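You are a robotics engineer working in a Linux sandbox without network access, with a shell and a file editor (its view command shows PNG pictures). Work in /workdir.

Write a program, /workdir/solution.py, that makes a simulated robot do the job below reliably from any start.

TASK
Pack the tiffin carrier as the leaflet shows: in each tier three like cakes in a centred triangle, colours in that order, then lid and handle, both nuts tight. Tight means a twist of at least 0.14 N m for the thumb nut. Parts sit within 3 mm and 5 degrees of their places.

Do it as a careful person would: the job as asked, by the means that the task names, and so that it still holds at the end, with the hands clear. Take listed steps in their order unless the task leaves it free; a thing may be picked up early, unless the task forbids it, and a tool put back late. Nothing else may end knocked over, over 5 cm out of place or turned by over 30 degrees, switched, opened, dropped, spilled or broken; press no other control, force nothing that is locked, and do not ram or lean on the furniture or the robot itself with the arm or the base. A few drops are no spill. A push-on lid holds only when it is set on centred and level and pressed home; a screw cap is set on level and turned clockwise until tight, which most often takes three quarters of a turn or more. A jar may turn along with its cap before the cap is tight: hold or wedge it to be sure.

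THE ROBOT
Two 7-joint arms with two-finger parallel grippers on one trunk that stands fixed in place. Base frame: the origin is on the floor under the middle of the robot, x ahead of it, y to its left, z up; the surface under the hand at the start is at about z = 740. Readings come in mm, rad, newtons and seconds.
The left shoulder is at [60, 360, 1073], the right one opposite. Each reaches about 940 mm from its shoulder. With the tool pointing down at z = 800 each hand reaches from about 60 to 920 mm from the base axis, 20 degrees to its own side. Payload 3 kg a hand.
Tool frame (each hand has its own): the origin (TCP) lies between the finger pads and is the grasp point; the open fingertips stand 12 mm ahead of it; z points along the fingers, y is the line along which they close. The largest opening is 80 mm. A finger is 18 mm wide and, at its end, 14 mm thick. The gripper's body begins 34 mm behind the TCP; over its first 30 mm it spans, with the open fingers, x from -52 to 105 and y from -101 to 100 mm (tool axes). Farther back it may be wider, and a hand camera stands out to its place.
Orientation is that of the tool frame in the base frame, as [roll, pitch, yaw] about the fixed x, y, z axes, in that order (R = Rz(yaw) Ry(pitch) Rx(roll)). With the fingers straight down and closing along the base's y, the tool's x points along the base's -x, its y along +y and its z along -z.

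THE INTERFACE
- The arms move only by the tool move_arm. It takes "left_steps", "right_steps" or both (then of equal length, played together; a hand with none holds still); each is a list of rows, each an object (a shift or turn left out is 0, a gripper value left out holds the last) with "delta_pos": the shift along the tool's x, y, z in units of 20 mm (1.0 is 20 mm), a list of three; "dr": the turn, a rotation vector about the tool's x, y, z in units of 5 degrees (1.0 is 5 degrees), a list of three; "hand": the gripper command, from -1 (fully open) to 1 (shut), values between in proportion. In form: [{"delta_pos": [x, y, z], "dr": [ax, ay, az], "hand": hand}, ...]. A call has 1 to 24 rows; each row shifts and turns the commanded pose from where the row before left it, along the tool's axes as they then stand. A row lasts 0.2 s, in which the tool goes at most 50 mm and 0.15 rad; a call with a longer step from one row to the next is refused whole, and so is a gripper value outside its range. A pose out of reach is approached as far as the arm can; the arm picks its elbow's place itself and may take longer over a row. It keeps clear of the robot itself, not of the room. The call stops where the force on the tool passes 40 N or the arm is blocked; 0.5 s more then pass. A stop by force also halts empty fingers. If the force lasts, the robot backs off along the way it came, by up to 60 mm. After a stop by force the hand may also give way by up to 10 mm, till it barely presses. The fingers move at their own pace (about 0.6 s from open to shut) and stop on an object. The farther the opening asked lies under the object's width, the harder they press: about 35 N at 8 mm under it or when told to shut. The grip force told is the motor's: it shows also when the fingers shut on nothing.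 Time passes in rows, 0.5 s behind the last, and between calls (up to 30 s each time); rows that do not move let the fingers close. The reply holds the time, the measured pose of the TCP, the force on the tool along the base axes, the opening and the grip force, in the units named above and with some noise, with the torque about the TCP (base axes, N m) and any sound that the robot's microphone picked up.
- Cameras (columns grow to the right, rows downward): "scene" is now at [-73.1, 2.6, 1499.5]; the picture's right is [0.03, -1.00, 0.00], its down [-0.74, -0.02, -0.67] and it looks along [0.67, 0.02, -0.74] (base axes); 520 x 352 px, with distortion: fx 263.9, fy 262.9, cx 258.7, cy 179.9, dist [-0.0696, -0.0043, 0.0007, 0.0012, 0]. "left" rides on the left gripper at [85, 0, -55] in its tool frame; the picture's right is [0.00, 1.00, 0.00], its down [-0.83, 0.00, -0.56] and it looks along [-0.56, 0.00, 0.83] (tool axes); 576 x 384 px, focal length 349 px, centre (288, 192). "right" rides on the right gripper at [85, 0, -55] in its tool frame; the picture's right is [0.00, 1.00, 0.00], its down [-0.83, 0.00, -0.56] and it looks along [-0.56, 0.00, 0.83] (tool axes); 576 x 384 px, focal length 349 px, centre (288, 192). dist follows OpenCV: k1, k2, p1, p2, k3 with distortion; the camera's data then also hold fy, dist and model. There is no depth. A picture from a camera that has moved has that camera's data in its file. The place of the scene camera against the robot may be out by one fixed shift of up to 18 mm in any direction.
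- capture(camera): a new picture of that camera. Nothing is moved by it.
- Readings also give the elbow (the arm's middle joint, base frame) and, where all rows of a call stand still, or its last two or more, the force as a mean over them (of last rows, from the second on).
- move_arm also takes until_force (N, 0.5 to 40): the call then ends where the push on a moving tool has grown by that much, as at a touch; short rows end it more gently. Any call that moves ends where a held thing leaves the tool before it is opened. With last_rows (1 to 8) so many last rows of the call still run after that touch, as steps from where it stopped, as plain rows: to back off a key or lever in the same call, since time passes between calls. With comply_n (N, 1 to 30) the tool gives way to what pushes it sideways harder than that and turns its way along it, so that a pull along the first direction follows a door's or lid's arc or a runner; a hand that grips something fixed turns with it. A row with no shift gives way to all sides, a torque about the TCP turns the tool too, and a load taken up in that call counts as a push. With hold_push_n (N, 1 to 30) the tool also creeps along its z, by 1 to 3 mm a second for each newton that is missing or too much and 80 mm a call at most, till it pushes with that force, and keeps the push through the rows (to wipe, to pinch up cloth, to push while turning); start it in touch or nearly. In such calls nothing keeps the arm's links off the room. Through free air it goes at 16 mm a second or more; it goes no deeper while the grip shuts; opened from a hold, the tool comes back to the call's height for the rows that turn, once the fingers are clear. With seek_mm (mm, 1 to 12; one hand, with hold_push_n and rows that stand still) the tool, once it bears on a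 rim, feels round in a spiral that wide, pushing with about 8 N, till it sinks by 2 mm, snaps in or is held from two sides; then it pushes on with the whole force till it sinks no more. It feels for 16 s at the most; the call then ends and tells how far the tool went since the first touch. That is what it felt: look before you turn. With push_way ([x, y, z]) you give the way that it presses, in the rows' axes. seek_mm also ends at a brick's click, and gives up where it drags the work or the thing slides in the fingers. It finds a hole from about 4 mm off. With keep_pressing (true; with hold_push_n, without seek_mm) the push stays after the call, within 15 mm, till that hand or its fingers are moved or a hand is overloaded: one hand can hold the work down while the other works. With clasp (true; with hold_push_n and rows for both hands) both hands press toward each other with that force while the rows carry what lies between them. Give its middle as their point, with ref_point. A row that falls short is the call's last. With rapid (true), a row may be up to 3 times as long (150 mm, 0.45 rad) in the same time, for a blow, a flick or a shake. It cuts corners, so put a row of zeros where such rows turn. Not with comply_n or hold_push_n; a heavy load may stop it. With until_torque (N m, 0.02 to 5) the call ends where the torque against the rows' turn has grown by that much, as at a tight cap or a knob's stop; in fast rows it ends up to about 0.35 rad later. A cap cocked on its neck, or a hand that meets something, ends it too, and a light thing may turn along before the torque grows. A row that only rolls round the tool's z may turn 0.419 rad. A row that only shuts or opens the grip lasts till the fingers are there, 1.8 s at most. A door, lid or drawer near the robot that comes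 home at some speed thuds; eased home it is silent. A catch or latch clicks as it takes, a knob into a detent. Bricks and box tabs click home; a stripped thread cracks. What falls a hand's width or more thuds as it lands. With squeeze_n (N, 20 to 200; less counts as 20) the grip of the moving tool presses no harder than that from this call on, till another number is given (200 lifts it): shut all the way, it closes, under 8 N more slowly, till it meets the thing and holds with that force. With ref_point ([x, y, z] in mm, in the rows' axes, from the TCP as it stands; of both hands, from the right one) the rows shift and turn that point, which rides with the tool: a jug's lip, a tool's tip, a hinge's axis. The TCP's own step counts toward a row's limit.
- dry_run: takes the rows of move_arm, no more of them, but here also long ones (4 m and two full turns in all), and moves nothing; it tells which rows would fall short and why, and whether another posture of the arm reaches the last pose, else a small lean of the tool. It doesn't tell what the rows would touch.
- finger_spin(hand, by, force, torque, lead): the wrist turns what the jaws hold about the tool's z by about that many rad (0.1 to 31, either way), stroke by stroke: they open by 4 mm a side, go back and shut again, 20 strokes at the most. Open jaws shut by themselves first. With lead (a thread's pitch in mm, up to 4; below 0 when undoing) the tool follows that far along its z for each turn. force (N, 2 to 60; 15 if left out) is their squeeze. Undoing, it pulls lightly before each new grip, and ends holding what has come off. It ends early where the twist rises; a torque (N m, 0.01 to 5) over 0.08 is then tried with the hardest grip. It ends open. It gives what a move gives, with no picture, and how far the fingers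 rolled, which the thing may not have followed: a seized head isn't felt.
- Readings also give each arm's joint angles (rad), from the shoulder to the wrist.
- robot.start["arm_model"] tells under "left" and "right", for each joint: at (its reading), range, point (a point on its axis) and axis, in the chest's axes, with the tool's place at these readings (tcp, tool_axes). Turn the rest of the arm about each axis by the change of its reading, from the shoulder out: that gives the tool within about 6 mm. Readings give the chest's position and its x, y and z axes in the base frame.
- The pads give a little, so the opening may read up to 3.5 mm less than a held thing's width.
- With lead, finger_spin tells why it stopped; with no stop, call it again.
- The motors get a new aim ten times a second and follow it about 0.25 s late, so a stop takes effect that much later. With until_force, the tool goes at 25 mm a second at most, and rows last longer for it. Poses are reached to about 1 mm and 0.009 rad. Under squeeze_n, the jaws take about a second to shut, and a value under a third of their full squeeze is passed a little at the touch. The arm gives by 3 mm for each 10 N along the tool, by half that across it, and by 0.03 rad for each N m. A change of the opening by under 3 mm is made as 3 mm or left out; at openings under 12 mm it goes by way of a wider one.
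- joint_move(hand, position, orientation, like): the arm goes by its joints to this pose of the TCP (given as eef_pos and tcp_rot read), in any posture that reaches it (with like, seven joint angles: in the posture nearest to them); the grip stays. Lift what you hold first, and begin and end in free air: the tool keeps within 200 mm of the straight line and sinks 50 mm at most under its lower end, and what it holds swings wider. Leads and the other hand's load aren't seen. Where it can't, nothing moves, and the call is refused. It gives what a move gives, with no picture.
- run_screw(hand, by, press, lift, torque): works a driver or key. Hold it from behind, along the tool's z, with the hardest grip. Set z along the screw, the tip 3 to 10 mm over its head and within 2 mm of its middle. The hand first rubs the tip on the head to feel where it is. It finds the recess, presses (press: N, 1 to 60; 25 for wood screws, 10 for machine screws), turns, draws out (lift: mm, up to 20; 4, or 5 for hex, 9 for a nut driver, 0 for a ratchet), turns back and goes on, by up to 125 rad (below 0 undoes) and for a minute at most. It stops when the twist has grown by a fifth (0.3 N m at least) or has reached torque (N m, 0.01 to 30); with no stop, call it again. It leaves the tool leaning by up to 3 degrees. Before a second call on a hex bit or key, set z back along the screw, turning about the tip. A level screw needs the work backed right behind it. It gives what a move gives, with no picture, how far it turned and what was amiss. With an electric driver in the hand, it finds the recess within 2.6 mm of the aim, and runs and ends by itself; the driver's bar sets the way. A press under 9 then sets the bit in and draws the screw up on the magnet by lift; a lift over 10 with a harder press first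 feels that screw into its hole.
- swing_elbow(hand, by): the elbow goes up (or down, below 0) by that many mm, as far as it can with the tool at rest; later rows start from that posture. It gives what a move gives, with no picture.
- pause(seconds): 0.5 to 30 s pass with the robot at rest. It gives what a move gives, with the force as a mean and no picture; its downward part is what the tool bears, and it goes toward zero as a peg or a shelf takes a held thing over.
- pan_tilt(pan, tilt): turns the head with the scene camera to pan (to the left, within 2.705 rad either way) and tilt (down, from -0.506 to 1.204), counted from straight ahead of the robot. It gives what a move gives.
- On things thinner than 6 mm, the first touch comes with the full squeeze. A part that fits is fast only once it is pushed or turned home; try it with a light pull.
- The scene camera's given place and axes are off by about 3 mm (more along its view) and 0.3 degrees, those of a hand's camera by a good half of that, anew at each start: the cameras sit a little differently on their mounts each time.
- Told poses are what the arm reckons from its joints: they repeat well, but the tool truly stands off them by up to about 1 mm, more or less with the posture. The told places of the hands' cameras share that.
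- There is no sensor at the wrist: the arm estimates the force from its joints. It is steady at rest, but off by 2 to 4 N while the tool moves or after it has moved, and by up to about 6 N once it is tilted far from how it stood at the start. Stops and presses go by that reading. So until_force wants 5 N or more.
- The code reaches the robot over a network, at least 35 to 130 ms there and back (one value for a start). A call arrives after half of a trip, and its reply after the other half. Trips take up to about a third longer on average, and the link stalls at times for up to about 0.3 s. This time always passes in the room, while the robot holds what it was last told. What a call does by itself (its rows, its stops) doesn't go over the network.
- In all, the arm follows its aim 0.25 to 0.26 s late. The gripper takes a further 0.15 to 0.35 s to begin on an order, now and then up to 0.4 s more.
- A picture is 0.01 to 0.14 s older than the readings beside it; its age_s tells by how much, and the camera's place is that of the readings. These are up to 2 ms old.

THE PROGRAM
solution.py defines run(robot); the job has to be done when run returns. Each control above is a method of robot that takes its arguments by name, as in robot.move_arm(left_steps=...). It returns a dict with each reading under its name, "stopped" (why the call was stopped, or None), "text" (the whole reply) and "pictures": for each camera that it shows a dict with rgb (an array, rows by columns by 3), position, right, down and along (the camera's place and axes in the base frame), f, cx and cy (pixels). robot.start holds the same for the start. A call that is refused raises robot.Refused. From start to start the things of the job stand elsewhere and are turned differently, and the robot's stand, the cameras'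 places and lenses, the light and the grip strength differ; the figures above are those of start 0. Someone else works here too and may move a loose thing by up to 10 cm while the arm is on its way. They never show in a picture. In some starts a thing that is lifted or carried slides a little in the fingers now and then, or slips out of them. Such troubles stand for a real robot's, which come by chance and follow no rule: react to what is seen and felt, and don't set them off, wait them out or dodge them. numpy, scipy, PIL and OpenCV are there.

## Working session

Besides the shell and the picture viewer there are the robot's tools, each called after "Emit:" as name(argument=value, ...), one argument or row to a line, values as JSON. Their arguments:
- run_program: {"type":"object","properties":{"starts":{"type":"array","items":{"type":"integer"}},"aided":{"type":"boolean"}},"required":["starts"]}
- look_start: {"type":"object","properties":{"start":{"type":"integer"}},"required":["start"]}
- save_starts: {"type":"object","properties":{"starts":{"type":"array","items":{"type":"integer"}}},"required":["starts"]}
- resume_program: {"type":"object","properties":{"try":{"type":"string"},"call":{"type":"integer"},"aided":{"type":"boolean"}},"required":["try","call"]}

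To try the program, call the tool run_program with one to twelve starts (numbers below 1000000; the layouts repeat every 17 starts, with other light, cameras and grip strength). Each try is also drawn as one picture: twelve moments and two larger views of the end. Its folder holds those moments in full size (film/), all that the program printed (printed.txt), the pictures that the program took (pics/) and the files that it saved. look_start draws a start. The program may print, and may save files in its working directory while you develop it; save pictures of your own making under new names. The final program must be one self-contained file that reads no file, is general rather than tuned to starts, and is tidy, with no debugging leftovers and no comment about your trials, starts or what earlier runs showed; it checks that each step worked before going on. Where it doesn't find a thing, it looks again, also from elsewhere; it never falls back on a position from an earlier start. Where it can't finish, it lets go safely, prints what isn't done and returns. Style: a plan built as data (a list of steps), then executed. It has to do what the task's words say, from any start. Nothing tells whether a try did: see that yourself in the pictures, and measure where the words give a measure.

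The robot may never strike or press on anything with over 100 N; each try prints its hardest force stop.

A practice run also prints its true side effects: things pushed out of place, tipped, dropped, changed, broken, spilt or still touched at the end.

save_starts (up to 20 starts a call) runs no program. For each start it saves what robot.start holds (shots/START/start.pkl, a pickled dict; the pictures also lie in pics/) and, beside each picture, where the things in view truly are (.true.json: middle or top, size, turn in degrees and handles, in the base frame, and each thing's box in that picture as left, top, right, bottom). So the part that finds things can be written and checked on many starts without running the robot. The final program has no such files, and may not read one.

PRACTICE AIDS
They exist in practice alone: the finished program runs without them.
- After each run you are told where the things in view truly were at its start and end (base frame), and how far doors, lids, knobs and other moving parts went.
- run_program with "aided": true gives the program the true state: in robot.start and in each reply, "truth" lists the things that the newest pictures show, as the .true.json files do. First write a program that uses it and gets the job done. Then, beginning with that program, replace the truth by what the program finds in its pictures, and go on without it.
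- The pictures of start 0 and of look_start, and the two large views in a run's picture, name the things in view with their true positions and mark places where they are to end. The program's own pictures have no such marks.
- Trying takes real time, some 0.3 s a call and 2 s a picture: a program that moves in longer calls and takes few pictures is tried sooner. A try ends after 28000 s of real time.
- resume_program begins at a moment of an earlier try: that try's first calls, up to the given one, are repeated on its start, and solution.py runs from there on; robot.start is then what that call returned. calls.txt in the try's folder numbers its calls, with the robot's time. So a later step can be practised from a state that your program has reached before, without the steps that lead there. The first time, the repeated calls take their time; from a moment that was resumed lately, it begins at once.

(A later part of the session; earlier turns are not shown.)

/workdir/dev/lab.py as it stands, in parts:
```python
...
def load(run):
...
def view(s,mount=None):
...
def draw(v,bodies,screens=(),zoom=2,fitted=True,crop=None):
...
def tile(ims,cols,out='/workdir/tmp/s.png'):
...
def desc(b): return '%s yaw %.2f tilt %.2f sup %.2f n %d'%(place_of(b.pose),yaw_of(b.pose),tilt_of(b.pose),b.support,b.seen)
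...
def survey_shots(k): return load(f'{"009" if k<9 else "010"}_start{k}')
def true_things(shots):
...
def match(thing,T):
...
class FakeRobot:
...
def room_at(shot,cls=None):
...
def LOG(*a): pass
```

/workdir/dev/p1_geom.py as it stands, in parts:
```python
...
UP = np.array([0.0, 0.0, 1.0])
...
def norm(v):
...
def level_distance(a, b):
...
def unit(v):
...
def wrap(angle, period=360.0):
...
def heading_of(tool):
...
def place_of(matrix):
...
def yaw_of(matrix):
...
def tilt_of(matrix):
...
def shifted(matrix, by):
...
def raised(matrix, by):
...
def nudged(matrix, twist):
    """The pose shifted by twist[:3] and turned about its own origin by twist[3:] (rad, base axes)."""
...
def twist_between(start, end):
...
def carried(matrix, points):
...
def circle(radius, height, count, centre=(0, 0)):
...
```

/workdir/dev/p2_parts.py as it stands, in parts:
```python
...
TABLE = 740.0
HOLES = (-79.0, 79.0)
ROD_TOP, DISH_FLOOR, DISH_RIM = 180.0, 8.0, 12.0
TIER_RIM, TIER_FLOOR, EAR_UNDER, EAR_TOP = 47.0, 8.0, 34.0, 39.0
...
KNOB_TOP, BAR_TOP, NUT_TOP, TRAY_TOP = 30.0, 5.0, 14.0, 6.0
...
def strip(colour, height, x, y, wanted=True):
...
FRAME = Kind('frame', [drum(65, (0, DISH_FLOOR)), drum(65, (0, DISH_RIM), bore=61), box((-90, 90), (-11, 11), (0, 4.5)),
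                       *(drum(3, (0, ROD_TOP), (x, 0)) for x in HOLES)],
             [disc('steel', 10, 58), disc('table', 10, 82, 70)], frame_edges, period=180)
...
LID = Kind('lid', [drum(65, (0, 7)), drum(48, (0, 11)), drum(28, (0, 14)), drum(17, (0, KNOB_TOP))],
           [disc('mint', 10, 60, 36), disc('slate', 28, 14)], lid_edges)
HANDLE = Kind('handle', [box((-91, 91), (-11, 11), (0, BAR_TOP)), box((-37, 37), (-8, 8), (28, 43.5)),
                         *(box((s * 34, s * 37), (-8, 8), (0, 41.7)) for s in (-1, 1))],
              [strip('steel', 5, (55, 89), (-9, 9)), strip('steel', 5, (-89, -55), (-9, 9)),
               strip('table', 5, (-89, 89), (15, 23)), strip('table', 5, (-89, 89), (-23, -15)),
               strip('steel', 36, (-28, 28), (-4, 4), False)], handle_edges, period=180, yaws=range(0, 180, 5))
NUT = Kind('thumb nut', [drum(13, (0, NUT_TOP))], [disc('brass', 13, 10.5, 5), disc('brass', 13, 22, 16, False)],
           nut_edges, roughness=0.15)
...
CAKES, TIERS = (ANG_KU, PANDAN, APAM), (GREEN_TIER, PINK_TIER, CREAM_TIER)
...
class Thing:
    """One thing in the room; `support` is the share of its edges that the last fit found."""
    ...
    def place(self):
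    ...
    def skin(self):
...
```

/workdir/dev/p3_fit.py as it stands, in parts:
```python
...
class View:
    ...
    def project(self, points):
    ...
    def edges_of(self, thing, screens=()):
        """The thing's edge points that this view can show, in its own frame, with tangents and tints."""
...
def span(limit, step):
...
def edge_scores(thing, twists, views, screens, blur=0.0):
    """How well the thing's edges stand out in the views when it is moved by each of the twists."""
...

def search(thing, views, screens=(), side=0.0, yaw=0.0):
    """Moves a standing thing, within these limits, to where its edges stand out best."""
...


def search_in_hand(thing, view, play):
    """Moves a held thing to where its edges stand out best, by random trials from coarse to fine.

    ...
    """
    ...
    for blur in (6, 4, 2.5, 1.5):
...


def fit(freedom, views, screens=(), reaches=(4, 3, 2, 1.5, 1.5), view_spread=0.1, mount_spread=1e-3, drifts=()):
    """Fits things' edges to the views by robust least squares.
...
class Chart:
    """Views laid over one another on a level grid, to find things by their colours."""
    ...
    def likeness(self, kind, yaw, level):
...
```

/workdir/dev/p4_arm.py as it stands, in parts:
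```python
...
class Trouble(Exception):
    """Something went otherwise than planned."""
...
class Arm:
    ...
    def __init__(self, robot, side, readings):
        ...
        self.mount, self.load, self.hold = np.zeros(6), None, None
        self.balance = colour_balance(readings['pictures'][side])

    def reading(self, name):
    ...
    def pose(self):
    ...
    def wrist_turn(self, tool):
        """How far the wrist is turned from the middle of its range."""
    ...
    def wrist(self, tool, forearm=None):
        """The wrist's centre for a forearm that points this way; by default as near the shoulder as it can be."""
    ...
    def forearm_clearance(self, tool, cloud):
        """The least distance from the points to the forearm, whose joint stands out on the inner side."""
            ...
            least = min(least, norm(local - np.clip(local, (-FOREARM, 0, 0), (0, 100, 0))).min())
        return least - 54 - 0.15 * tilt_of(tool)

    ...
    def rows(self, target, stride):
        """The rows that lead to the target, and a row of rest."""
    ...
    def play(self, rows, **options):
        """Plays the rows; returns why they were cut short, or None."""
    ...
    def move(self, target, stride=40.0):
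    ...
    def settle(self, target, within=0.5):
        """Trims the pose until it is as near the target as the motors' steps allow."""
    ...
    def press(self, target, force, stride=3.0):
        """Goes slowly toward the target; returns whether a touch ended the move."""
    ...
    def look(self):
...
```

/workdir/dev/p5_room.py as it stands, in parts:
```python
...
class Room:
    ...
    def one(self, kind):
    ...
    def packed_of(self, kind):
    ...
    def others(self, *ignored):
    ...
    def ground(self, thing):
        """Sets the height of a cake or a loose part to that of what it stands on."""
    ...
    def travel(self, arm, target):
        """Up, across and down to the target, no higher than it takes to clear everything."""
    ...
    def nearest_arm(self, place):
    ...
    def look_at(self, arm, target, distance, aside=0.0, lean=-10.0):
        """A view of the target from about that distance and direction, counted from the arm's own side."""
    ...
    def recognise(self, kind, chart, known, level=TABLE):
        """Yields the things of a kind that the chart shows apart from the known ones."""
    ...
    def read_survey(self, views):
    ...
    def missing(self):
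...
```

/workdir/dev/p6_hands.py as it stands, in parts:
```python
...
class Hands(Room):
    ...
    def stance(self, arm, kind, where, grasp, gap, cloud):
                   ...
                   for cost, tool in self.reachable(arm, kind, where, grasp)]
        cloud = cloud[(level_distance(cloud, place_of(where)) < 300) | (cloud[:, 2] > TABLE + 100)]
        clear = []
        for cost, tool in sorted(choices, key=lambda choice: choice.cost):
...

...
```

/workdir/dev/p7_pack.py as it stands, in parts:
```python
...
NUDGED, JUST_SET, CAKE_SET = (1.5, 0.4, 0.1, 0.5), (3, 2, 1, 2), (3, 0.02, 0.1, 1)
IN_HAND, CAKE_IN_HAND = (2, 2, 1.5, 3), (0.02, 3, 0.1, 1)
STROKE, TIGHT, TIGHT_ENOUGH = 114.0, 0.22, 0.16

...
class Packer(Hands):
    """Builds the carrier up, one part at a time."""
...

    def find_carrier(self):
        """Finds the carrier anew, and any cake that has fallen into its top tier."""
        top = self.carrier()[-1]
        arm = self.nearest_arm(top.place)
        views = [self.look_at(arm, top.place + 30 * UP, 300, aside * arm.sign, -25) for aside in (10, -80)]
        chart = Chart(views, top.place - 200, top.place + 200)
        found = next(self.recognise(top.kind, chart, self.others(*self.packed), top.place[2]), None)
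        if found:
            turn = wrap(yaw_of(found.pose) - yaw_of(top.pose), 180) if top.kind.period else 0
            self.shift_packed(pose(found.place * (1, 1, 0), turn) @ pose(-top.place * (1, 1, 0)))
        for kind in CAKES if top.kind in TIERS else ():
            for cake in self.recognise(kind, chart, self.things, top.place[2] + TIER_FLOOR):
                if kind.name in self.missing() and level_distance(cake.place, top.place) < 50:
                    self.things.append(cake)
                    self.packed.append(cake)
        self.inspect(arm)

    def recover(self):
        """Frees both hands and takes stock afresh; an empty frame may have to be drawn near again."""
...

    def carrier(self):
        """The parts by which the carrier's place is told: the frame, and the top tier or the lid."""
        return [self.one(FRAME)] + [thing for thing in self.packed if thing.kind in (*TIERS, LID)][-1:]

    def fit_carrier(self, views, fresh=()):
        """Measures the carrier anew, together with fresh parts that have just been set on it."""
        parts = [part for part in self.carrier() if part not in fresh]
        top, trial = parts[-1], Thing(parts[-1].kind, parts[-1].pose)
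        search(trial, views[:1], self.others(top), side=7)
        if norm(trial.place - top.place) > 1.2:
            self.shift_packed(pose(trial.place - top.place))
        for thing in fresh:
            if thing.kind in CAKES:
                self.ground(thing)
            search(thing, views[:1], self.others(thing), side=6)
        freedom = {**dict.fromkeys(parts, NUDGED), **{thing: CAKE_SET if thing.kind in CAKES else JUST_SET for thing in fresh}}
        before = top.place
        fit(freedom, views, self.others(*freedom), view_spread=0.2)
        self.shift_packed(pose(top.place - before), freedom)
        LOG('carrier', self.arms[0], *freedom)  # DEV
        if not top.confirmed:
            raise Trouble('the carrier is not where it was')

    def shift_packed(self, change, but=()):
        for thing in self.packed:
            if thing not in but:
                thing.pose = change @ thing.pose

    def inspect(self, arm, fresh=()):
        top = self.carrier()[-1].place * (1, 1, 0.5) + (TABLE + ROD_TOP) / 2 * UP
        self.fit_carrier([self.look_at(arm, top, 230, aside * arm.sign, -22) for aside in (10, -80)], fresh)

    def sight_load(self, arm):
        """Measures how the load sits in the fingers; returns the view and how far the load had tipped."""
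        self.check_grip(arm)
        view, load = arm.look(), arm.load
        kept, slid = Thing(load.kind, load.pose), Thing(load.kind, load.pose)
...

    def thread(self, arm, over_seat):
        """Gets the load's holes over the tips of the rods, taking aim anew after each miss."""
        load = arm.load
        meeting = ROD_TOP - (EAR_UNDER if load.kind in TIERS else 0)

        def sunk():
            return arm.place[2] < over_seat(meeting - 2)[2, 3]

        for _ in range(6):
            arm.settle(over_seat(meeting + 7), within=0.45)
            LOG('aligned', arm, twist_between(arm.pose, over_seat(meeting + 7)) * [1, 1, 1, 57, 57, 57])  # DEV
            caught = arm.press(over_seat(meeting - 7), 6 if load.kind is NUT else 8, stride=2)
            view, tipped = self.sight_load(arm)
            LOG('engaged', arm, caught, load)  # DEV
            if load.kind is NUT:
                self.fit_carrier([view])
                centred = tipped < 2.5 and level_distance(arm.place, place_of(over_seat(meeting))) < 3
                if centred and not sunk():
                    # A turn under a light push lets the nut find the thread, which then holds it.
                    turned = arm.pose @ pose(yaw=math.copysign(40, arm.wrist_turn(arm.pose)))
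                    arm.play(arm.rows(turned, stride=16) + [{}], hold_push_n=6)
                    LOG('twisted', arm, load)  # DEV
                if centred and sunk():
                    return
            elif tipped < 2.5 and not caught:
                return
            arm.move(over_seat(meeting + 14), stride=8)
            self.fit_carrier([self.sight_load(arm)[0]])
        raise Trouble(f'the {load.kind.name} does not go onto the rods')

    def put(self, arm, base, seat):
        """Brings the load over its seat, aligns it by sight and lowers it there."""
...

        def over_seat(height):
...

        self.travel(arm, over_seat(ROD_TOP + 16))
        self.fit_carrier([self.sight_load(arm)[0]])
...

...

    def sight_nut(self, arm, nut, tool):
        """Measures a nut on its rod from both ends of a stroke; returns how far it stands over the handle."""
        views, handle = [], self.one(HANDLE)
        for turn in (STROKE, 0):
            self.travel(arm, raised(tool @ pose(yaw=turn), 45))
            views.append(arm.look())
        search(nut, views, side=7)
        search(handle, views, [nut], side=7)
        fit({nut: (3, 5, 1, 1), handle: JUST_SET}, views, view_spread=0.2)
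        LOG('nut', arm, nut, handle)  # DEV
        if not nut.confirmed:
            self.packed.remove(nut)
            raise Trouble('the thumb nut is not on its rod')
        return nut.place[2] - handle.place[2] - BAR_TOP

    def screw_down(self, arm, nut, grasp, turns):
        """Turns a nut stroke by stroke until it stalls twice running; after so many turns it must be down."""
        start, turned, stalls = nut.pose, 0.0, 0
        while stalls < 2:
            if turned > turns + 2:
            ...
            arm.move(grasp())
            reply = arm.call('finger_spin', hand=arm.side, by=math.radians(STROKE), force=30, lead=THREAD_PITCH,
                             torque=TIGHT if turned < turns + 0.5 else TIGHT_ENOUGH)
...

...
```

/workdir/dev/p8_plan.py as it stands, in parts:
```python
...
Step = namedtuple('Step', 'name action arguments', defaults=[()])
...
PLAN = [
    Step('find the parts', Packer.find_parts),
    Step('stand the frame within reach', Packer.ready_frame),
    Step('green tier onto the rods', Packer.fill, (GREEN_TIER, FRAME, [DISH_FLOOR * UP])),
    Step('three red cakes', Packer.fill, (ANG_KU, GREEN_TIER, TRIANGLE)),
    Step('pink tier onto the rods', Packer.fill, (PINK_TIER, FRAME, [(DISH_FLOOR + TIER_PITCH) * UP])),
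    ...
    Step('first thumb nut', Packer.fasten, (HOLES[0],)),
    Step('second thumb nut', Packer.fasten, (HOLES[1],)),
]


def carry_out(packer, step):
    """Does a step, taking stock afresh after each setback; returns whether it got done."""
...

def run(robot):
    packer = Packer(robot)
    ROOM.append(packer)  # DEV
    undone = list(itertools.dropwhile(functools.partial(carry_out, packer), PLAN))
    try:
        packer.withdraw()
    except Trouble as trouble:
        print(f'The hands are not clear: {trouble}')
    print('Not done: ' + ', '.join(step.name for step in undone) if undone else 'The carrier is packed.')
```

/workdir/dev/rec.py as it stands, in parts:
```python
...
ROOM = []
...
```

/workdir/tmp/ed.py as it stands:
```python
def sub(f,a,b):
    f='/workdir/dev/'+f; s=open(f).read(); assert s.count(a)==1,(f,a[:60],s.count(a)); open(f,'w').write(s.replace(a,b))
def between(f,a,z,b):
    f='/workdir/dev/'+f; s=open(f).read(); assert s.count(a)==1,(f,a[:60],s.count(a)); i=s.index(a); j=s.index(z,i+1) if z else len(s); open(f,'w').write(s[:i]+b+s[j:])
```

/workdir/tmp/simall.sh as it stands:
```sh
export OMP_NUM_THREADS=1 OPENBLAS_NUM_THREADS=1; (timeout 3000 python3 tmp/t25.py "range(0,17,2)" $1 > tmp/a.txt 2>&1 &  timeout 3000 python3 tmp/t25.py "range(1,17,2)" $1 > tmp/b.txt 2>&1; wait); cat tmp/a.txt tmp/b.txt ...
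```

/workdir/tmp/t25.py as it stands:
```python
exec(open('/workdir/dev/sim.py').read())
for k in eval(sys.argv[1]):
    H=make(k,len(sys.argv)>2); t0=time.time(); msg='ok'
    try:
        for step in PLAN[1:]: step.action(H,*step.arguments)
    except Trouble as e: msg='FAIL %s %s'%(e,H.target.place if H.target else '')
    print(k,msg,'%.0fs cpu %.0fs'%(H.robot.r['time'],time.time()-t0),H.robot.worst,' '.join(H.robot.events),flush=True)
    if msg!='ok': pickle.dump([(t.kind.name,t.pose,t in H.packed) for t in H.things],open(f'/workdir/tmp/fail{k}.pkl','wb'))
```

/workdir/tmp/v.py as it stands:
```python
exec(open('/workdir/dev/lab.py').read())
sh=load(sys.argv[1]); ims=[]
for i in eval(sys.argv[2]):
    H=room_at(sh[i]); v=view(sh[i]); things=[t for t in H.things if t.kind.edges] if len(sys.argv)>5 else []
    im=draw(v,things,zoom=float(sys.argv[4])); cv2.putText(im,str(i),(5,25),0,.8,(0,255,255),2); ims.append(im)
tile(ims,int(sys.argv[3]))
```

```bash
cd /workdir; grep -l "leant on" runs/*/log.txt; grep -h "leant on" runs/0[0-3]*/log.txt | cut -c1-130 | head; grep -A3 stroke runs/044_start29/notes.txt | tail -12 | cut -c1-100; cat > tmp/t31.py <<'EOF'
exec(open('/workdir/dev/lab.py').read())
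sh=load('044_start24')
for k,z in ((9,762),(19,762),(29,762)):
    H=room_at(sh[k]); A=H.arms[0]; e=A.reading('elbow'); tool=A.pose; tool[2,3]=z; e[2]-=25
    w=A.wrist(tool)
    for _ in range(5): w=A.wrist(tool,unit(w-e))
    along=unit(w-e); inward=A.sign*unit(np.cross(tool[:3,2],along))
    t=[t for t in sh[k][2]['truth'] if 'frame' in t['name']][0]; tips=carried(pose((*t['centre'][:2],740),t['yaw']),[(x,0,180) for x in HOLES])
    print(((tips-w)@np.c_[along,inward,np.cross(along,inward)]).round(),A.forearm_clearance(tool,H.one(FRAME).skin),along)
EOF
python3 tmp/t31.py
```

```text
runs/032_start3/log.txt
runs/032_start4/log.txt
runs/044_start24/log.txt
[30] 294.0 l move_arm n3   -> [865.9  22.1 813.2] h -180.3 t 44.8 F [ 1.4  4.8 -2.5] M [-0.51 -0.15 -0.57] gap 79.8 grip 0.0   <th
[25] 184.4 l move_arm n4   -> [832.2  15.4 797.3] h -50.1 t 24.8 F [-1.5 -0.7 -0.2] M [-0.03  0.18  0.08] gap 52.1 grip 0.0   <the
[25] 185.9 l move_arm n4   -> [830.8  15.  877.5] h -50.1 t 24.3 F [-1.9 -2.6 -0.2] M [ 0.05 -0.05  0.25] gap 52.1 grip 0.0   <the
[35] 244.3 l move_arm n4   -> [832.2  16.9 797. ] h -50.0 t 24.3 F [-1.6 -2.2  0.5] M [0.09 0.03 0.17] gap 52.1 grip 0.1 stopped i
[124] 1230s l stroke gap 39.4 grip 0.1 Fz 1.9 1.99
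        None
[124] 1242s l stroke gap 40.6 grip 0.0 Fz 3.1 1.99
        None
[124] 1254s l stroke gap 40.6 grip 0.1 Fz 1.3 1.99
        None
[124] 1272s l stroke gap 40.0 grip 0.0 Fz 1.3 1.40
        the twist at the wrist rose to the torque asked for
[124] 1288s l stroke gap 40.0 grip 0.1 Fz 1.4 0.02
        the twist at the wrist rose to the torque asked for
[126] 1301s l nut gap 40.0 grip 0.0 Fz 2.1 thumb nut [735.08  88.61 909.57] yaw -161.9 in hand [ 1.5
        handle [659.14  66.88 904.14] yaw -162.2 in hand [42.13 68.69 66.65] tilt 0.5 sup 0.30/60
[[  9.  80.  51.]
 [143.  29. -15.]] -3.032041023923243 [ 0.81 -0.38 -0.44]
[[ 13.  81.  47.]
 [145.  27. -19.]] -4.839046352021783 [ 0.8  -0.39 -0.45]
[[  8.  78.  51.]
 [144.  30. -14.]] -2.95986322937876 [ 0.81 -0.39 -0.43]
```

```bash
cd /workdir; cat > tmp/t32.py <<'EOF'
exec(open('/workdir/dev/lab.py').read())
for run in ('044_start29','044_start22','044_start19'):
    sh=load(run); notes=open(f'/workdir/runs/{run}/notes.txt').read().split('\n')
    ks=[int(notes[i+1][1:].split(']')[0]) for i,l in enumerate(notes[:-2]) if l.startswith('TROUBLE') and 'carrier gap' in notes[i+1]][:2]
    for k in ks:
        H=room_at(sh[k-2]); lid=H.one(LID); views=[view(sh[j]) for j in (k-3,k-2)]
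        chart=Chart(views,lid.place-200,lid.place+200)
        print(run,k,lid.place,chart.likeness(LID,0,lid.place[2]).max(),[desc(t) for t in H.recognise(LID,chart,H.others(*H.packed),lid.place[2])])
    del sh
EOF
python3 tmp/t32.py; python3 tmp/v.py 044_start29 "[125,126,139,140,141,142]" 3 0.75 e
```

```text
044_start29 142 [654.68  74.1  874.12] 0.14387567 []
044_start29 162 [657.68  80.58 874.69] 0.1609439 []
044_start22 140 [651.87 115.44 874.64] 0.064305186 []
044_start22 169 [652.03 115.33 874.84] 0.056637805 []
044_start19 159 [636.72  -7.01 872.83] 0.10556787 []
044_start19 188 [636.73  -6.91 872.91] 0.10500558 []
```

View /workdir/tmp/s.png

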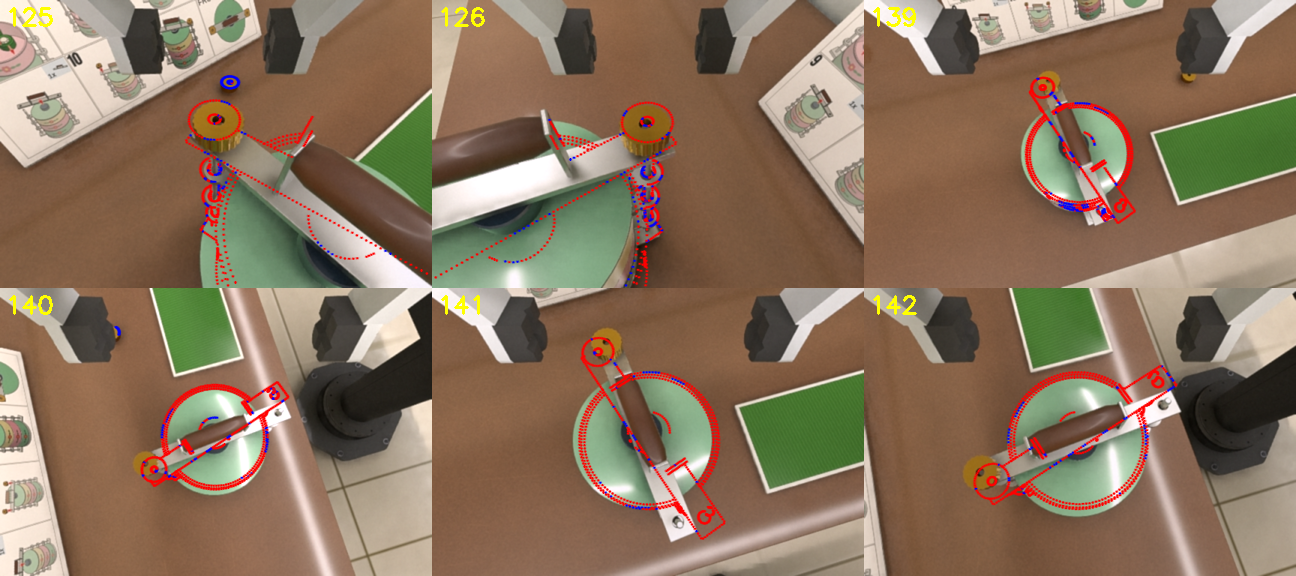

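```bash
cd /workdir; cat > tmp/e.py <<'EOF'
exec(open('/workdir/tmp/ed.py').read())
sub('p2_parts.py', """strip('table', 5, (-89, 89), (15, 23)), strip('table', 5, (-89, 89), (-23, -15)),""", """strip('steel', 5, (-89, 89), (15, 23), False), strip('steel', 5, (-89, 89), (-23, -15), False),""")
sub('p4_arm.py', "return least - 54 - 0.15 * tilt_of(tool)", "return least - 59 - 0.08 * tilt_of(tool)")
sub('p6_hands.py', """        cloud = cloud[(level_distance(cloud, place_of(where)) < 300) | (cloud[:, 2] > TABLE + 100)]
""", """        cloud = np.vstack([cloud, carried(where, kind.skin[kind.skin[:, 2] > TIER_RIM + 10])])
        cloud = cloud[(level_distance(cloud, place_of(where)) < 300) | (cloud[:, 2] > TABLE + 30)]
""")
between('p7_pack.py', "    def find_carrier(self):", "    def recover(self):", '''    def find_carrier(self):
        """Finds the carrier anew, and any cake that has fallen into its top tier."""
        top = self.carrier()[-1]
        arm = self.nearest_arm(top.place)
        views = [self.look_at(arm, top.place + 30 * UP, 300, aside * arm.sign, -25) for aside in (10, -80)]
        chart = Chart(views, top.place - 200, top.place + 200)
        found = next(self.recognise(top.kind, chart, self.others(*self.packed), top.place[2]), None)
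        if found:
            self.follow(top, found.pose)
        for kind in CAKES if top.kind in TIERS else ():
            for cake in self.recognise(kind, chart, self.things, top.place[2] + TIER_FLOOR):
                if kind.name in self.missing() and level_distance(cake.place, top.place) < 50:
                    self.things.append(cake)
                    self.packed.append(cake)
        self.inspect(arm)

''')
between('p7_pack.py', "    def carrier(self):", "    def inspect(self", '''    def carrier(self):
        """The parts by which the carrier's place is told: the frame, and the topmost big part on it."""
        return [self.one(FRAME)] + [thing for thing in self.packed if thing.kind in (*TIERS, LID, HANDLE)][-1:]

    def follow(self, part, where, but=()):
        """Shifts and turns the packed things over the table so that this part comes to `where`."""
        turn = wrap(yaw_of(where) - yaw_of(part.pose), 180) if part.kind.period else 0
        change = pose(place_of(where) * (1, 1, 0), turn) @ pose(-part.place * (1, 1, 0))
        for thing in self.packed:
            if thing not in but:
                thing.pose = change @ thing.pose

    def fit_carrier(self, views, fresh=()):
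        """Measures the carrier anew, together with fresh parts that have just been set on it."""
        parts = [part for part in self.carrier() if part not in fresh]
        frame, top, trial = parts[0], parts[-1], Thing(parts[-1].kind, parts[-1].pose)
        search(trial, views[:1], self.others(top), side=7)
        if norm(trial.place - top.place) > 1.2:
            self.follow(top, trial.pose)
        if top.kind is HANDLE and len(views) > 1:
            fit({top: JUST_SET}, views, self.others(top), view_spread=0.2)
            self.follow(frame, top.pose, but=self.others(frame))
            search(frame, views, self.others(frame), side=1.5, yaw=1)
        for thing in fresh:
            if thing.kind in CAKES:
                self.ground(thing)
            search(thing, views[:1], self.others(thing), side=6)
        freedom = {**dict.fromkeys(parts, NUDGED), **{thing: CAKE_SET if thing.kind in CAKES else JUST_SET for thing in fresh}}
        before = Thing(top.kind, top.pose)
        fit(freedom, views, self.others(*freedom), view_spread=0.2)
        self.follow(before, top.pose, but=freedom)
        LOG('carrier', self.arms[0], *freedom)  # DEV
        if not top.confirmed:
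            raise Trouble('the carrier is not where it was')

''')
EOF
python3 tmp/e.py; cat > tmp/t33.py <<'EOF'
exec(open('/workdir/dev/lab.py').read())
ims=[]
def crop(s,H,k):
    v=view(s); f=H.one(FRAME); n=[t for t in H.packed_of(NUT)][0]
    tips=carried(f.pose,[(x,0,178) for x in HOLES]); tip=max(tips,key=lambda p:norm(p-n.place)); u=v.project(tip[None])[0]
    z=min(6,norm(tip-v.eye)/v.focus*9); M=np.array([[z,0,110-u[0]*z],[0,z,110-u[1]*z]])
    im=cv2.warpAffine(s[2]['pictures'][s[1]]['rgb'][...,::-1],M,(220,220),flags=cv2.INTER_CUBIC)
    for g,c in ((f,(0,0,255)),(H.one(HANDLE),(255,0,0))):
        P,T,W=v.edges_of(g,H.things)
        for q in v.project(carried(g.pose,P))[::2]: cv2.circle(im,tuple((q*z+M[:,2]).round().astype(int).tolist()),1,c,-1)
    ims.append(np.ascontiguousarray(im[::-1,::-1])); cv2.putText(ims[-1],str(k),(5,15),0,.5,(0,255,255))
for run,ks,hs in (('044_start19',(131,132),(135,137,139)),('044_start22',(141,142),(145,147,149)),('044_start29',(143,144),(147,148,149))):
    sh=load(run); H=room_at(sh[ks[0]]); h=H.one(HANDLE); f=H.one(FRAME)
    for j in [ks[0]-2] if '29' in run or '22' in run else []:
        views=[view(sh[j-2]),view(sh[j-1])]; chart=Chart(views,h.place-200,h.place+200); found=list(H.recognise(HANDLE,chart,H.others(*H.packed),h.place[2])); print([(desc(t),t.likeness) for t in found]); H.follow(h,found[0].pose)
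    H.fit_carrier([view(sh[k]) for k in ks]); print(run,desc(f),desc(h),carried(f.pose,[(x,0,180) for x in HOLES]).ravel())
    for k in ks: crop(sh[k],H,k)
    for k in hs:
        G=room_at(sh[k]); H.things=[t for t in H.things if t in H.packed]+([G.held] if hasattr(G,'held') else [])
        try: H.fit_carrier([view(sh[k])])
        except Trouble as e: print(e)
        print('  ',k,desc(f),desc(h),carried(f.pose,[(x,0,180) for x in HOLES]).ravel()); crop(sh[k],H,k)
    del sh
tile(ims,5)
EOF
python3 tmp/t33.py
```

```text
Traceback (most recent call last):
  File "/workdir/tmp/t33.py", line 16, in <module>
    H.fit_carrier([view(sh[k]) for k in ks]); print(run,desc(f),desc(h),carried(f.pose,[(x,0,180) for x in HOLES]).ravel())
    ~~~~~~~~~~~~~^^^^^^^^^^^^^^^^^^^^^^^^^^^
  File "/workdir/dev/p7_pack.py", line 97, in fit_carrier
    raise Trouble('the carrier is not where it was')
Trouble: the carrier is not where it was
```

View /workdir/tmp/s.png

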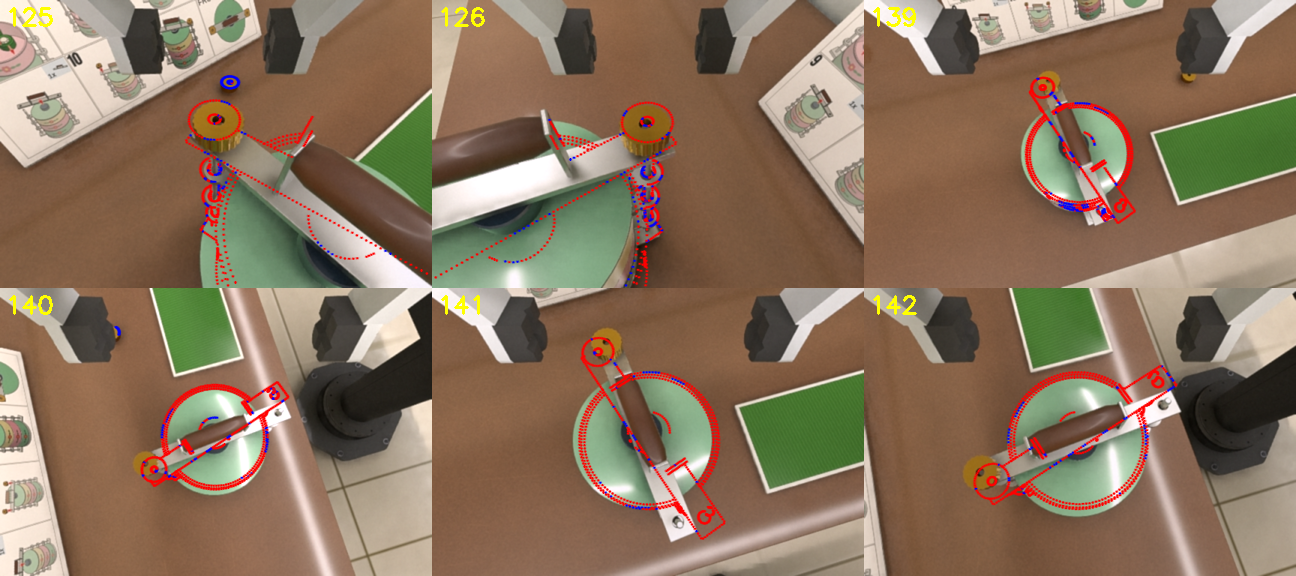

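```bash
cd /workdir; sed -i 's/^    H.fit_carrier(\[view(sh\[k\]) for k in ks\]); /    H.fit_carrier([view(sh[k]) for k in ks]); /; s/^ims=\[\]/ims=[]\nThing.confirmed=property(lambda s:True if s.kind is HANDLE and s.support>.3 else s.seen>=20 and s.support>.6)/' tmp/t33.py; python3 tmp/t33.py
```

```text
Traceback (most recent call last):
  File "/workdir/tmp/t33.py", line 17, in <module>
    H.fit_carrier([view(sh[k]) for k in ks]); print(run,desc(f),desc(h),carried(f.pose,[(x,0,180) for x in HOLES]).ravel())
    ~~~~~~~~~~~~~^^^^^^^^^^^^^^^^^^^^^^^^^^^
  File "/workdir/dev/p7_pack.py", line 97, in fit_carrier
    raise Trouble('the carrier is not where it was')
Trouble: the carrier is not where it was
```

View /workdir/tmp/s.png

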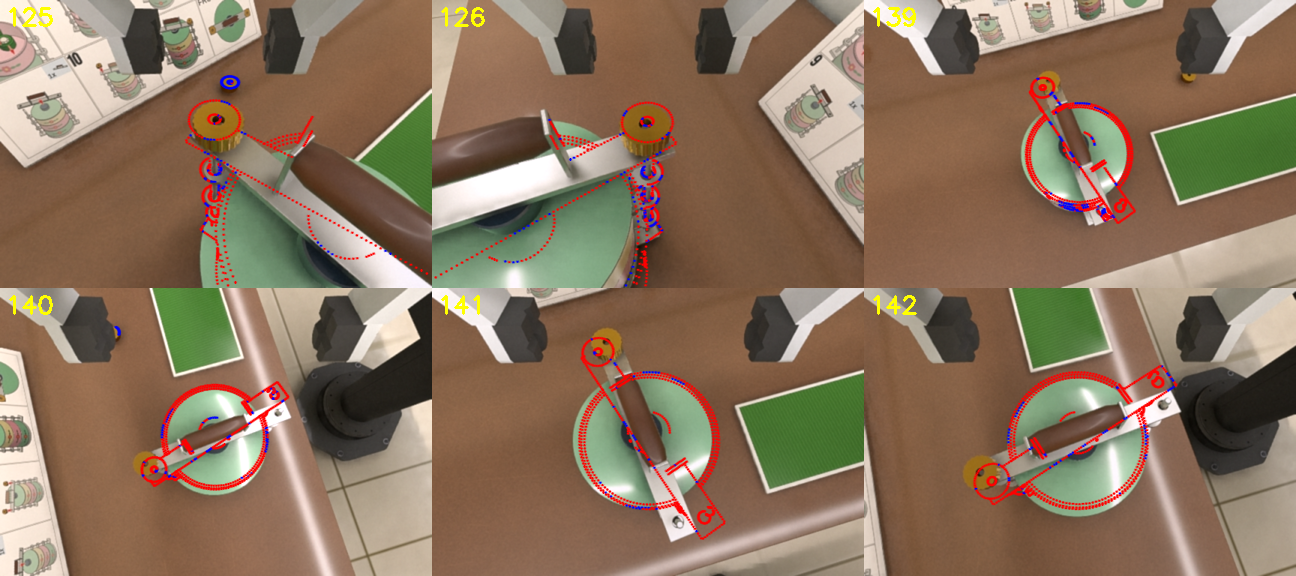

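```bash
cd /workdir; cat > tmp/t34.py <<'EOF'
exec(open('/workdir/dev/lab.py').read())
sh=load('044_start19'); H=room_at(sh[131]); h=H.one(HANDLE); views=[view(sh[k]) for k in (131,132)]
print([(t.kind.name,t.place) for t in H.packed][-4:], H.carrier()[-1].kind.name)
t=Thing(HANDLE,h.pose); print(desc(t)); search(t,views[:1],H.others(h),side=7); print(desc(t)); fit({t:JUST_SET},views,H.others(h),view_spread=.2); print(desc(t))
tile([draw(v,[t],H.others(h),zoom=1) for v in views],2)
EOF
python3 tmp/t34.py
```

```text
[('green cake', array([623.24, -28.66, 797.86])), ('yellow cake', array([662.71,  -8.41, 839.55])), ('yellow cake', array([622.79, -29.91, 839.55])), ('yellow cake', array([624.25,  14.57, 839.55]))] cream tier
[636.38  -6.92 901.68] yaw -92.52 tilt 1.18 sup 0.00 n 0
[634.48  -6.92 901.68] yaw -92.52 tilt 1.18 sup 0.00 n 0
[635.97  -7.23 901.82] yaw -93.82 tilt 1.44 sup 0.95 n 435
```

```bash
cd /workdir; cat > tmp/e.py <<'EOF'
exec(open('/workdir/tmp/ed.py').read())
sub('p7_pack.py', """        return [self.one(FRAME)] + [thing for thing in self.packed if thing.kind in (*TIERS, LID, HANDLE)][-1:]
""", """        parts = [thing for thing in self.packed if thing.kind in (*TIERS, LID, HANDLE)]
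        return [self.one(FRAME)] + sorted(parts, key=lambda part: part.place[2])[-1:]
""")
EOF
python3 tmp/e.py; sed -i '/^Thing.confirmed/d' tmp/t33.py; python3 tmp/t33.py
```

```text
044_start19 [634.19  -8.11 738.26] yaw -93.91 tilt 0.12 sup 0.76 n 131 [635.98  -7.24 901.79] yaw -93.84 tilt 1.44 sup 0.96 n 439 [639.95  70.77 918.22 629.19 -86.86 918.3 ]
   135 [634.31  -8.65 738.25] yaw -93.88 tilt 0.12 sup 0.89 n 33 [636.25  -7.81 901.83] yaw -93.86 tilt 1.43 sup 0.93 n 115 [640.03  70.21 918.23 629.34 -87.43 918.28]
   137 [634.34  -9.34 738.25] yaw -93.87 tilt 0.12 sup 1.00 n 24 [636.21  -7.61 901.9 ] yaw -93.88 tilt 1.42 sup 0.89 n 105 [640.05  69.5  918.24 629.38 -88.14 918.27]
   139 [634.4   -9.8  738.25] yaw -93.86 tilt 0.12 sup 1.00 n 20 [636.25  -7.89 901.91] yaw -93.85 tilt 1.41 sup 0.96 n 113 [640.09  69.01 918.25 629.46 -88.63 918.26]
[('[652.87 117.2  903.74] yaw -2.19 tilt 0.01 sup 0.79 n 500', np.float32(0.4315164))]
044_start22 [651.82 115.81 740.75] yaw -1.27 tilt 0.22 sup 0.71 n 66 [653.24 117.33 903.87] yaw -2.17 tilt 0.43 sup 0.88 n 441 [573.32 117.09 920.97 731.29 113.6  920.53]
   145 [653.07 115.01 740.94] yaw -1.39 tilt 0.23 sup 0.89 n 40 [653.76 117.45 903.89] yaw -2.20 tilt 0.42 sup 0.95 n 109 [574.57 116.39 921.16 732.53 112.57 920.72]
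   147 [652.92 115.33 740.94] yaw -1.34 tilt 0.22 sup 0.71 n 25 [653.85 117.41 904.06] yaw -2.14 tilt 0.41 sup 0.90 n 94 [574.42 116.66 921.15 732.37 112.96 920.73]
   149 [653.04 114.97 740.94] yaw -1.39 tilt 0.23 sup 0.72 n 23 [653.28 117.28 904.26] yaw -2.11 tilt 0.40 sup 0.93 n 97 [574.55 116.38 921.16 732.51 112.54 920.72]
[('[657.06  79.76 903.4 ] yaw 5.58 tilt 0.01 sup 0.82 n 483', np.float32(0.3530348))]
044_start29 [656.07  80.55 739.43] yaw -173.78 tilt 0.10 sup 0.79 n 101 [657.    79.6  903.24] yaw -174.42 tilt 1.11 sup 0.88 n 369 [734.89  88.97 919.31 577.82  71.85 919.54]
   147 [656.82  80.31 739.44] yaw -173.89 tilt 0.03 sup 0.83 n 106 [657.13  80.35 903.35] yaw -173.88 tilt 1.09 sup 0.99 n 123 [735.3   88.66 919.48 578.19  71.84 919.41]
   148 [658.36  74.04 739.42] yaw -173.72 tilt 0.03 sup 0.39 n 47 [658.58  75.94 903.34] yaw -174.00 tilt 1.09 sup 1.00 n 37 [736.85  82.59 919.44 579.79  65.32 919.39]
   149 [656.46  80.22 739.41] yaw -173.47 tilt 0.15 sup 0.73 n 109 [657.05  79.63 903.19] yaw -174.47 tilt 1.08 sup 0.90 n 146 [734.7   88.82 919.54 577.73  70.84 919.29]
```

View /workdir/tmp/s.png

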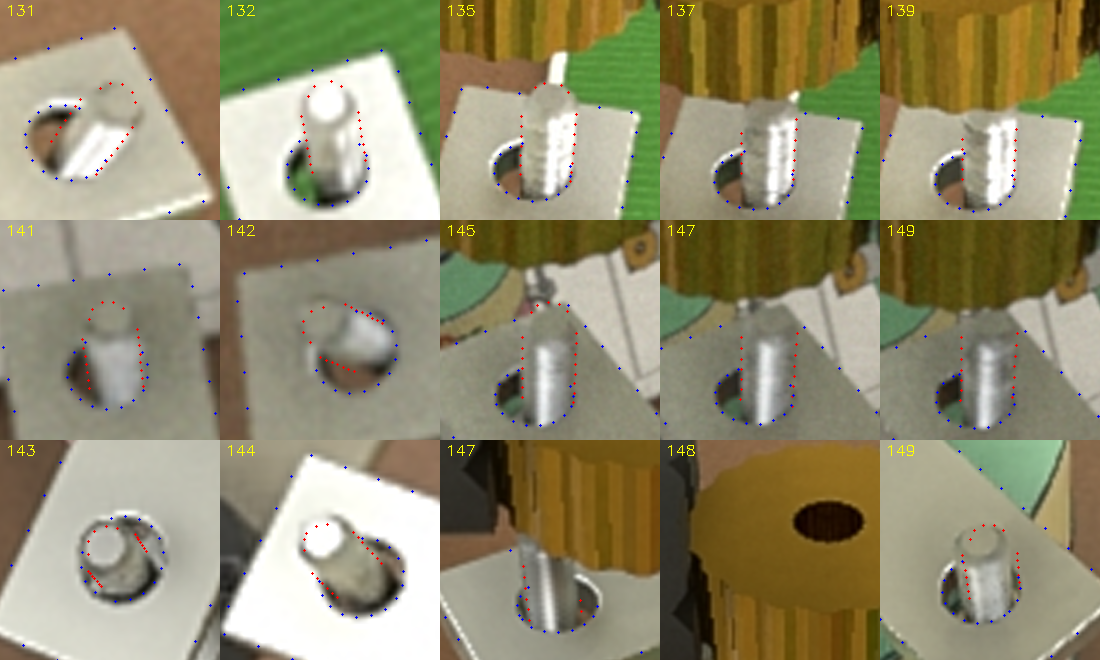

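```bash
cd /workdir; cat > tmp/e.py <<'EOF'
exec(open('/workdir/tmp/ed.py').read())
between('p3_fit.py', "def search(thing, views", "def search_in_hand", '''def search(thing, views, screens=(), side=0.0, yaw=0.0, pivot=None):
    """Moves a standing thing, within these limits, to where its edges stand out best."""
    step = max(side / 10, 1.5 * min(norm(thing.place - view.eye) / view.focus for view in views))
    ranges = span(side, step), span(side, step), span(math.radians(yaw), step / thing.kind.radius)
    twists = np.array([(x, y, 0, 0, 0, turn) for x, y, turn in itertools.product(*ranges)])
    if pivot is not None:
        twists[:, :3] += Rotation.from_rotvec(twists[:, 3:]).apply(thing.place - pivot) + pivot - thing.place
    thing.pose = nudged(thing.pose, twists[edge_scores(thing, twists, views, screens).argmax()])


''')
between('p7_pack.py', "    def thread(self, arm, over_seat):", "    def put(self", '''    def thread(self, arm, over_seat):
        """Gets the load's holes over the tips of the rods, taking aim anew and a little aside after each miss."""
        load = arm.load
        meeting = ROD_TOP - (EAR_UNDER if load.kind in TIERS else 0)

        def sunk():
            return arm.place[2] < over_seat(meeting - 2)[2, 3]

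        for aside in THREADING_TRIES:
            aside = carried(pose(yaw=heading_of(arm.pose)), aside)
            arm.settle(shifted(over_seat(meeting + 7), aside), within=0.45)
            LOG('aligned', arm, twist_between(arm.pose, over_seat(meeting + 7)) * [1, 1, 1, 57, 57, 57])  # DEV
            caught = arm.press(shifted(over_seat(meeting - 7), aside), 6 if load.kind is NUT else 8, stride=2)
            level = self.sight_load(arm)[1] < 2.5
            LOG('engaged', arm, caught, load)  # DEV
            if level and load.kind is not NUT and not caught:
                return
            if level and load.kind is NUT and caught:
                if not sunk():
                    # A turn under a light push lets the nut find the thread, which then holds it.
                    turned = arm.pose @ pose(yaw=math.copysign(40, arm.wrist_turn(arm.pose)))
                    arm.play(arm.rows(turned, stride=16) + [{}], hold_push_n=6)
                    LOG('twisted', arm, load)  # DEV
                if sunk():
                    return
            arm.move(over_seat(meeting + 18), stride=8)
            self.fit_carrier([self.sight_load(arm)[0]])
        raise Trouble(f'the {load.kind.name} does not go onto the rods')

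''')
sub('p7_pack.py', "over_seat(ROD_TOP + 16))", "over_seat(ROD_TOP + 18))")
sub('p7_pack.py', "STROKE, TIGHT, TIGHT_ENOUGH = 114.0, 0.22, 0.16", "THREADING_TRIES = [(0, 0, 0), (0, 0, 0), (1.3, 0, 0), (-1.3, 0, 0), (0, 1.3, 0), (0, -1.3, 0)]\nSTROKE, TIGHT, TIGHT_ENOUGH = 114.0, 0.2, 0.16")
sub('p7_pack.py', "by=math.radians(STROKE), force=30, lead", "by=math.radians(STROKE), lead")
between('p7_pack.py', "    def sight_nut(self", "    def screw_down(", '''    def sight_nut(self, arm, nut, tool):
        """Measures a nut, and the carrier that may have turned along with it; returns its height over the handle."""
        views, handle, known = [], self.one(HANDLE), nut.place
        for turn in (STROKE, 0):
            self.travel(arm, raised(tool @ pose(yaw=turn), 45))
            views.append(arm.look())
        search(nut, views, side=7)
        turned = Thing(HANDLE, shifted(handle.pose, nut.place - known))
        search(turned, views, [nut], yaw=30, pivot=nut.place)
        search(turned, views, [nut], side=2, yaw=1)
        fit({nut: (3, 5, 1, 1), turned: JUST_SET}, views, view_spread=0.2)
        LOG('nut', arm, nut, turned)  # DEV
        if not (nut.confirmed and turned.confirmed):
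            self.packed.remove(nut)
            raise Trouble('the thumb nut is not seen on its rod')
        self.follow(handle, turned.pose, but=[nut])
        return nut.place[2] - turned.place[2] - BAR_TOP

''')
EOF
python3 tmp/e.py; cat > tmp/t35.py <<'EOF'
exec(open('/workdir/dev/lab.py').read())
LOG=lambda tag,arm,*a:print(tag,[desc(x) for x in a])
for run,kk in (('044_start19',(125,127)),('044_start22',(118,120)),('044_start29',(123,125,149))):
    sh=load(run)
    for k in kk:
        H=room_at(sh[k]); A=H.arms[sh[k][1]=='right']; V=iter([view(sh[k]),view(sh[k+1])]); A.look=lambda:next(V); H.travel=lambda *a:None
        nut=min(H.packed_of(NUT),key=lambda n:norm(n.place-A.place))
        try: print(k,H.sight_nut(A,nut,A.pose),desc(H.one(FRAME)))
        except Trouble as e: print(e)
    del sh
EOF
python3 tmp/t35.py; grep -h " nut gap" runs/044_start{19,22,29}/notes.txt | cut -c1-60
```

```text
nut ['[638.1   69.76 915.12] yaw -91.63 tilt 0.12 sup 1.00 n 152', '[636.47  -9.05 902.75] yaw -91.52 tilt 0.35 sup 0.94 n 212']
125 7.374283262108747 [635.65  -8.49 738.36] yaw -91.33 tilt 0.13 sup 0.00 n 0
nut ['[638.59  70.58 908.87] yaw -91.63 tilt 0.09 sup 1.00 n 152', '[635.38  -7.42 902.48] yaw -93.58 tilt 0.36 sup 0.91 n 189']
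127 1.3931128858579314 [634.41  -7.15 738.36] yaw -93.69 tilt 0.13 sup 0.00 n 0
nut ['[573.8  120.41 916.21] yaw -0.66 tilt 0.16 sup 0.89 n 136', '[653.75 120.24 903.76] yaw -1.27 tilt 0.08 sup 0.84 n 281']
118 7.440980727924398 [652.89 119.33 740.71] yaw -0.81 tilt 0.19 sup 0.00 n 0
nut ['[573.43 120.22 910.16] yaw -0.66 tilt 0.46 sup 0.93 n 141', '[653.15 117.64 903.76] yaw -2.30 tilt 0.09 sup 0.84 n 278']
120 1.4020440926470883 [652.21 116.72 740.71] yaw -1.70 tilt 0.19 sup 0.00 n 0
nut ['[736.62  90.05 915.58] yaw -161.85 tilt 0.03 sup 0.93 n 142', '[661.79  65.3  903.82] yaw -161.76 tilt 0.50 sup 0.88 n 199']
123 6.761160861418944 [661.46  65.02 739.52] yaw -161.61 tilt 0.14 sup 0.00 n 0
nut ['[735.12  88.58 909.53] yaw -161.85 tilt 0.21 sup 0.91 n 138', '[656.76  79.48 903.67] yaw -174.35 tilt 0.88 sup 0.87 n 168']
125 0.8572384284110512 [657.    79.31 739.52] yaw -174.44 tilt 0.14 sup 0.00 n 0
nut ['[578.6   55.51 913.55] yaw -160.83 tilt 0.45 sup 0.28 n 42', '[654.89  75.63 905.2 ] yaw -171.29 tilt 0.97 sup 0.36 n 128']
the thumb nut is not seen on its rod
[126] 1104s r nut gap 44.2 grip 0.0 Fz -0.5 thumb nut [638.1
[128] 1374s r nut gap 41.0 grip 0.0 Fz -1.0 thumb nut [638.6
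[119] 976s l nut gap 43.8 grip 0.0 Fz 0.4 thumb nut [573.8  
[121] 1242s l nut gap 40.0 grip 0.0 Fz 0.3 thumb nut [573.42
[124] 1039s l nut gap 44.2 grip 0.0 Fz 2.6 thumb nut [736.67
[126] 1301s l nut gap 40.0 grip 0.0 Fz 2.1 thumb nut [735.08
[150] 1466s r nut gap 43.8 grip 0.0 Fz 3.2 thumb nut [578.61
```

```bash
cd /workdir; cat > tmp/e.py <<'EOF'
exec(open('/workdir/tmp/ed.py').read())
sub('p7_pack.py', """        if not (nut.confirmed and turned.confirmed):
            self.packed.remove(nut)
            raise Trouble('the thumb nut is not seen on its rod')
""", """        if not nut.confirmed:
            self.packed.remove(nut)
        if not (nut.confirmed and turned.confirmed):
            raise Trouble('the thumb nut is not seen on its rod')
""")
between('p8_plan.py', "def run(robot):", None, '''def run(robot):
    packer = Packer(robot)
    ROOM.append(packer)  # DEV
    undone = list(itertools.dropwhile(functools.partial(carry_out, packer), PLAN))
    if not carry_out(packer, LAST_STEP):
        undone.append(LAST_STEP)
    print('Not done: ' + ', '.join(step.name for step in undone) if undone else 'The carrier is packed.')
''')
sub('p8_plan.py', "(HOLES[1],)),\n]\n", "(HOLES[1],)),\n]\nLAST_STEP = Step('hands clear', Packer.withdraw)\n")
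EOF
python3 tmp/e.py; cat > tmp/t36.py <<'EOF'
exec(open('/workdir/dev/lab.py').read())
for k in eval(sys.argv[1]):
    sh=[s for s in survey_shots(k) if s[1]!='scene']; T=true_things(sh); H=Packer(FakeRobot(sh[0][2]['state'] if 'state' in sh[0][2] else {}))
    H.read_survey([view(s) for s in sh[:8]]); h=[t for t in H.things if t.kind is HANDLE]
    print(k,len(sh),H.missing(),[(round(float(t.likeness),2),round(t.support,2),match(t,T)) for t in h],flush=True)
EOF
export OMP_NUM_THREADS=1 OPENBLAS_NUM_THREADS=1; (python3 tmp/t36.py "range(0,17,2)" > tmp/a.txt 2>&1 & python3 tmp/t36.py "range(1,17,2)" > tmp/b.txt 2>&1; wait); cat tmp/a.txt tmp/b.txt | cut -c1-200
```

```text
0 8 [] [(0.9, np.float64(0.97), array([ 0.28,  1.75, -0.28,  0.1 ]))]
2 8 [] [(0.81, np.float64(0.99), array([-2.16,  2.17,  0.12, -0.31]))]
4 8 [] [(0.84, np.float64(0.99), array([-1.87,  0.91, -0.05, -0.52]))]
6 8 [] [(0.83, np.float64(0.99), array([ 1.51, -1.03,  0.27, -0.01]))]
8 8 [] [(0.79, np.float64(0.99), array([ 0.81, -0.02, -0.34,  0.41]))]
10 8 [] [(0.79, np.float64(1.0), array([-0.21, -0.55, -0.49, -0.45]))]
12 8 [] [(0.75, np.float64(0.99), array([-0.3 ,  0.09,  0.24,  0.4 ]))]
14 8 [] [(0.81, np.float64(0.97), array([ 1.47,  0.52,  0.19, -0.31]))]
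16 8 [] [(0.88, np.float64(0.98), array([ 0.29, -0.09,  0.02, -0.51]))]
1 8 [] [(0.82, np.float64(0.99), array([-2.36,  2.37,  0.29,  0.24]))]
3 8 [] [(0.8, np.float64(0.98), array([-1.36, -0.28, -0.44, -0.49]))]
5 8 [] [(0.82, np.float64(0.99), array([-0.93, -2.61,  0.56, -0.21]))]
7 8 [] [(0.82, np.float64(0.98), array([ 1.01, -0.37,  0.21, -0.47]))]
9 8 [] [(0.82, np.float64(0.99), array([ 0.26, -0.31, -0.04,  0.08]))]
11 8 [] [(0.81, np.float64(0.99), array([ 1.62, -0.23, -0.22, -0.4 ]))]
13 8 [] [(0.87, np.float64(0.94), array([ 1.19,  0.04, -0.13, -0.22]))]
15 8 [] [(0.81, np.float64(0.98), array([-0.87,  0.81, -0.31,  0.4 ]))]
```

```bash
cd /workdir; timeout 570 sh tmp/simall.sh
```

```text
(no output)
```

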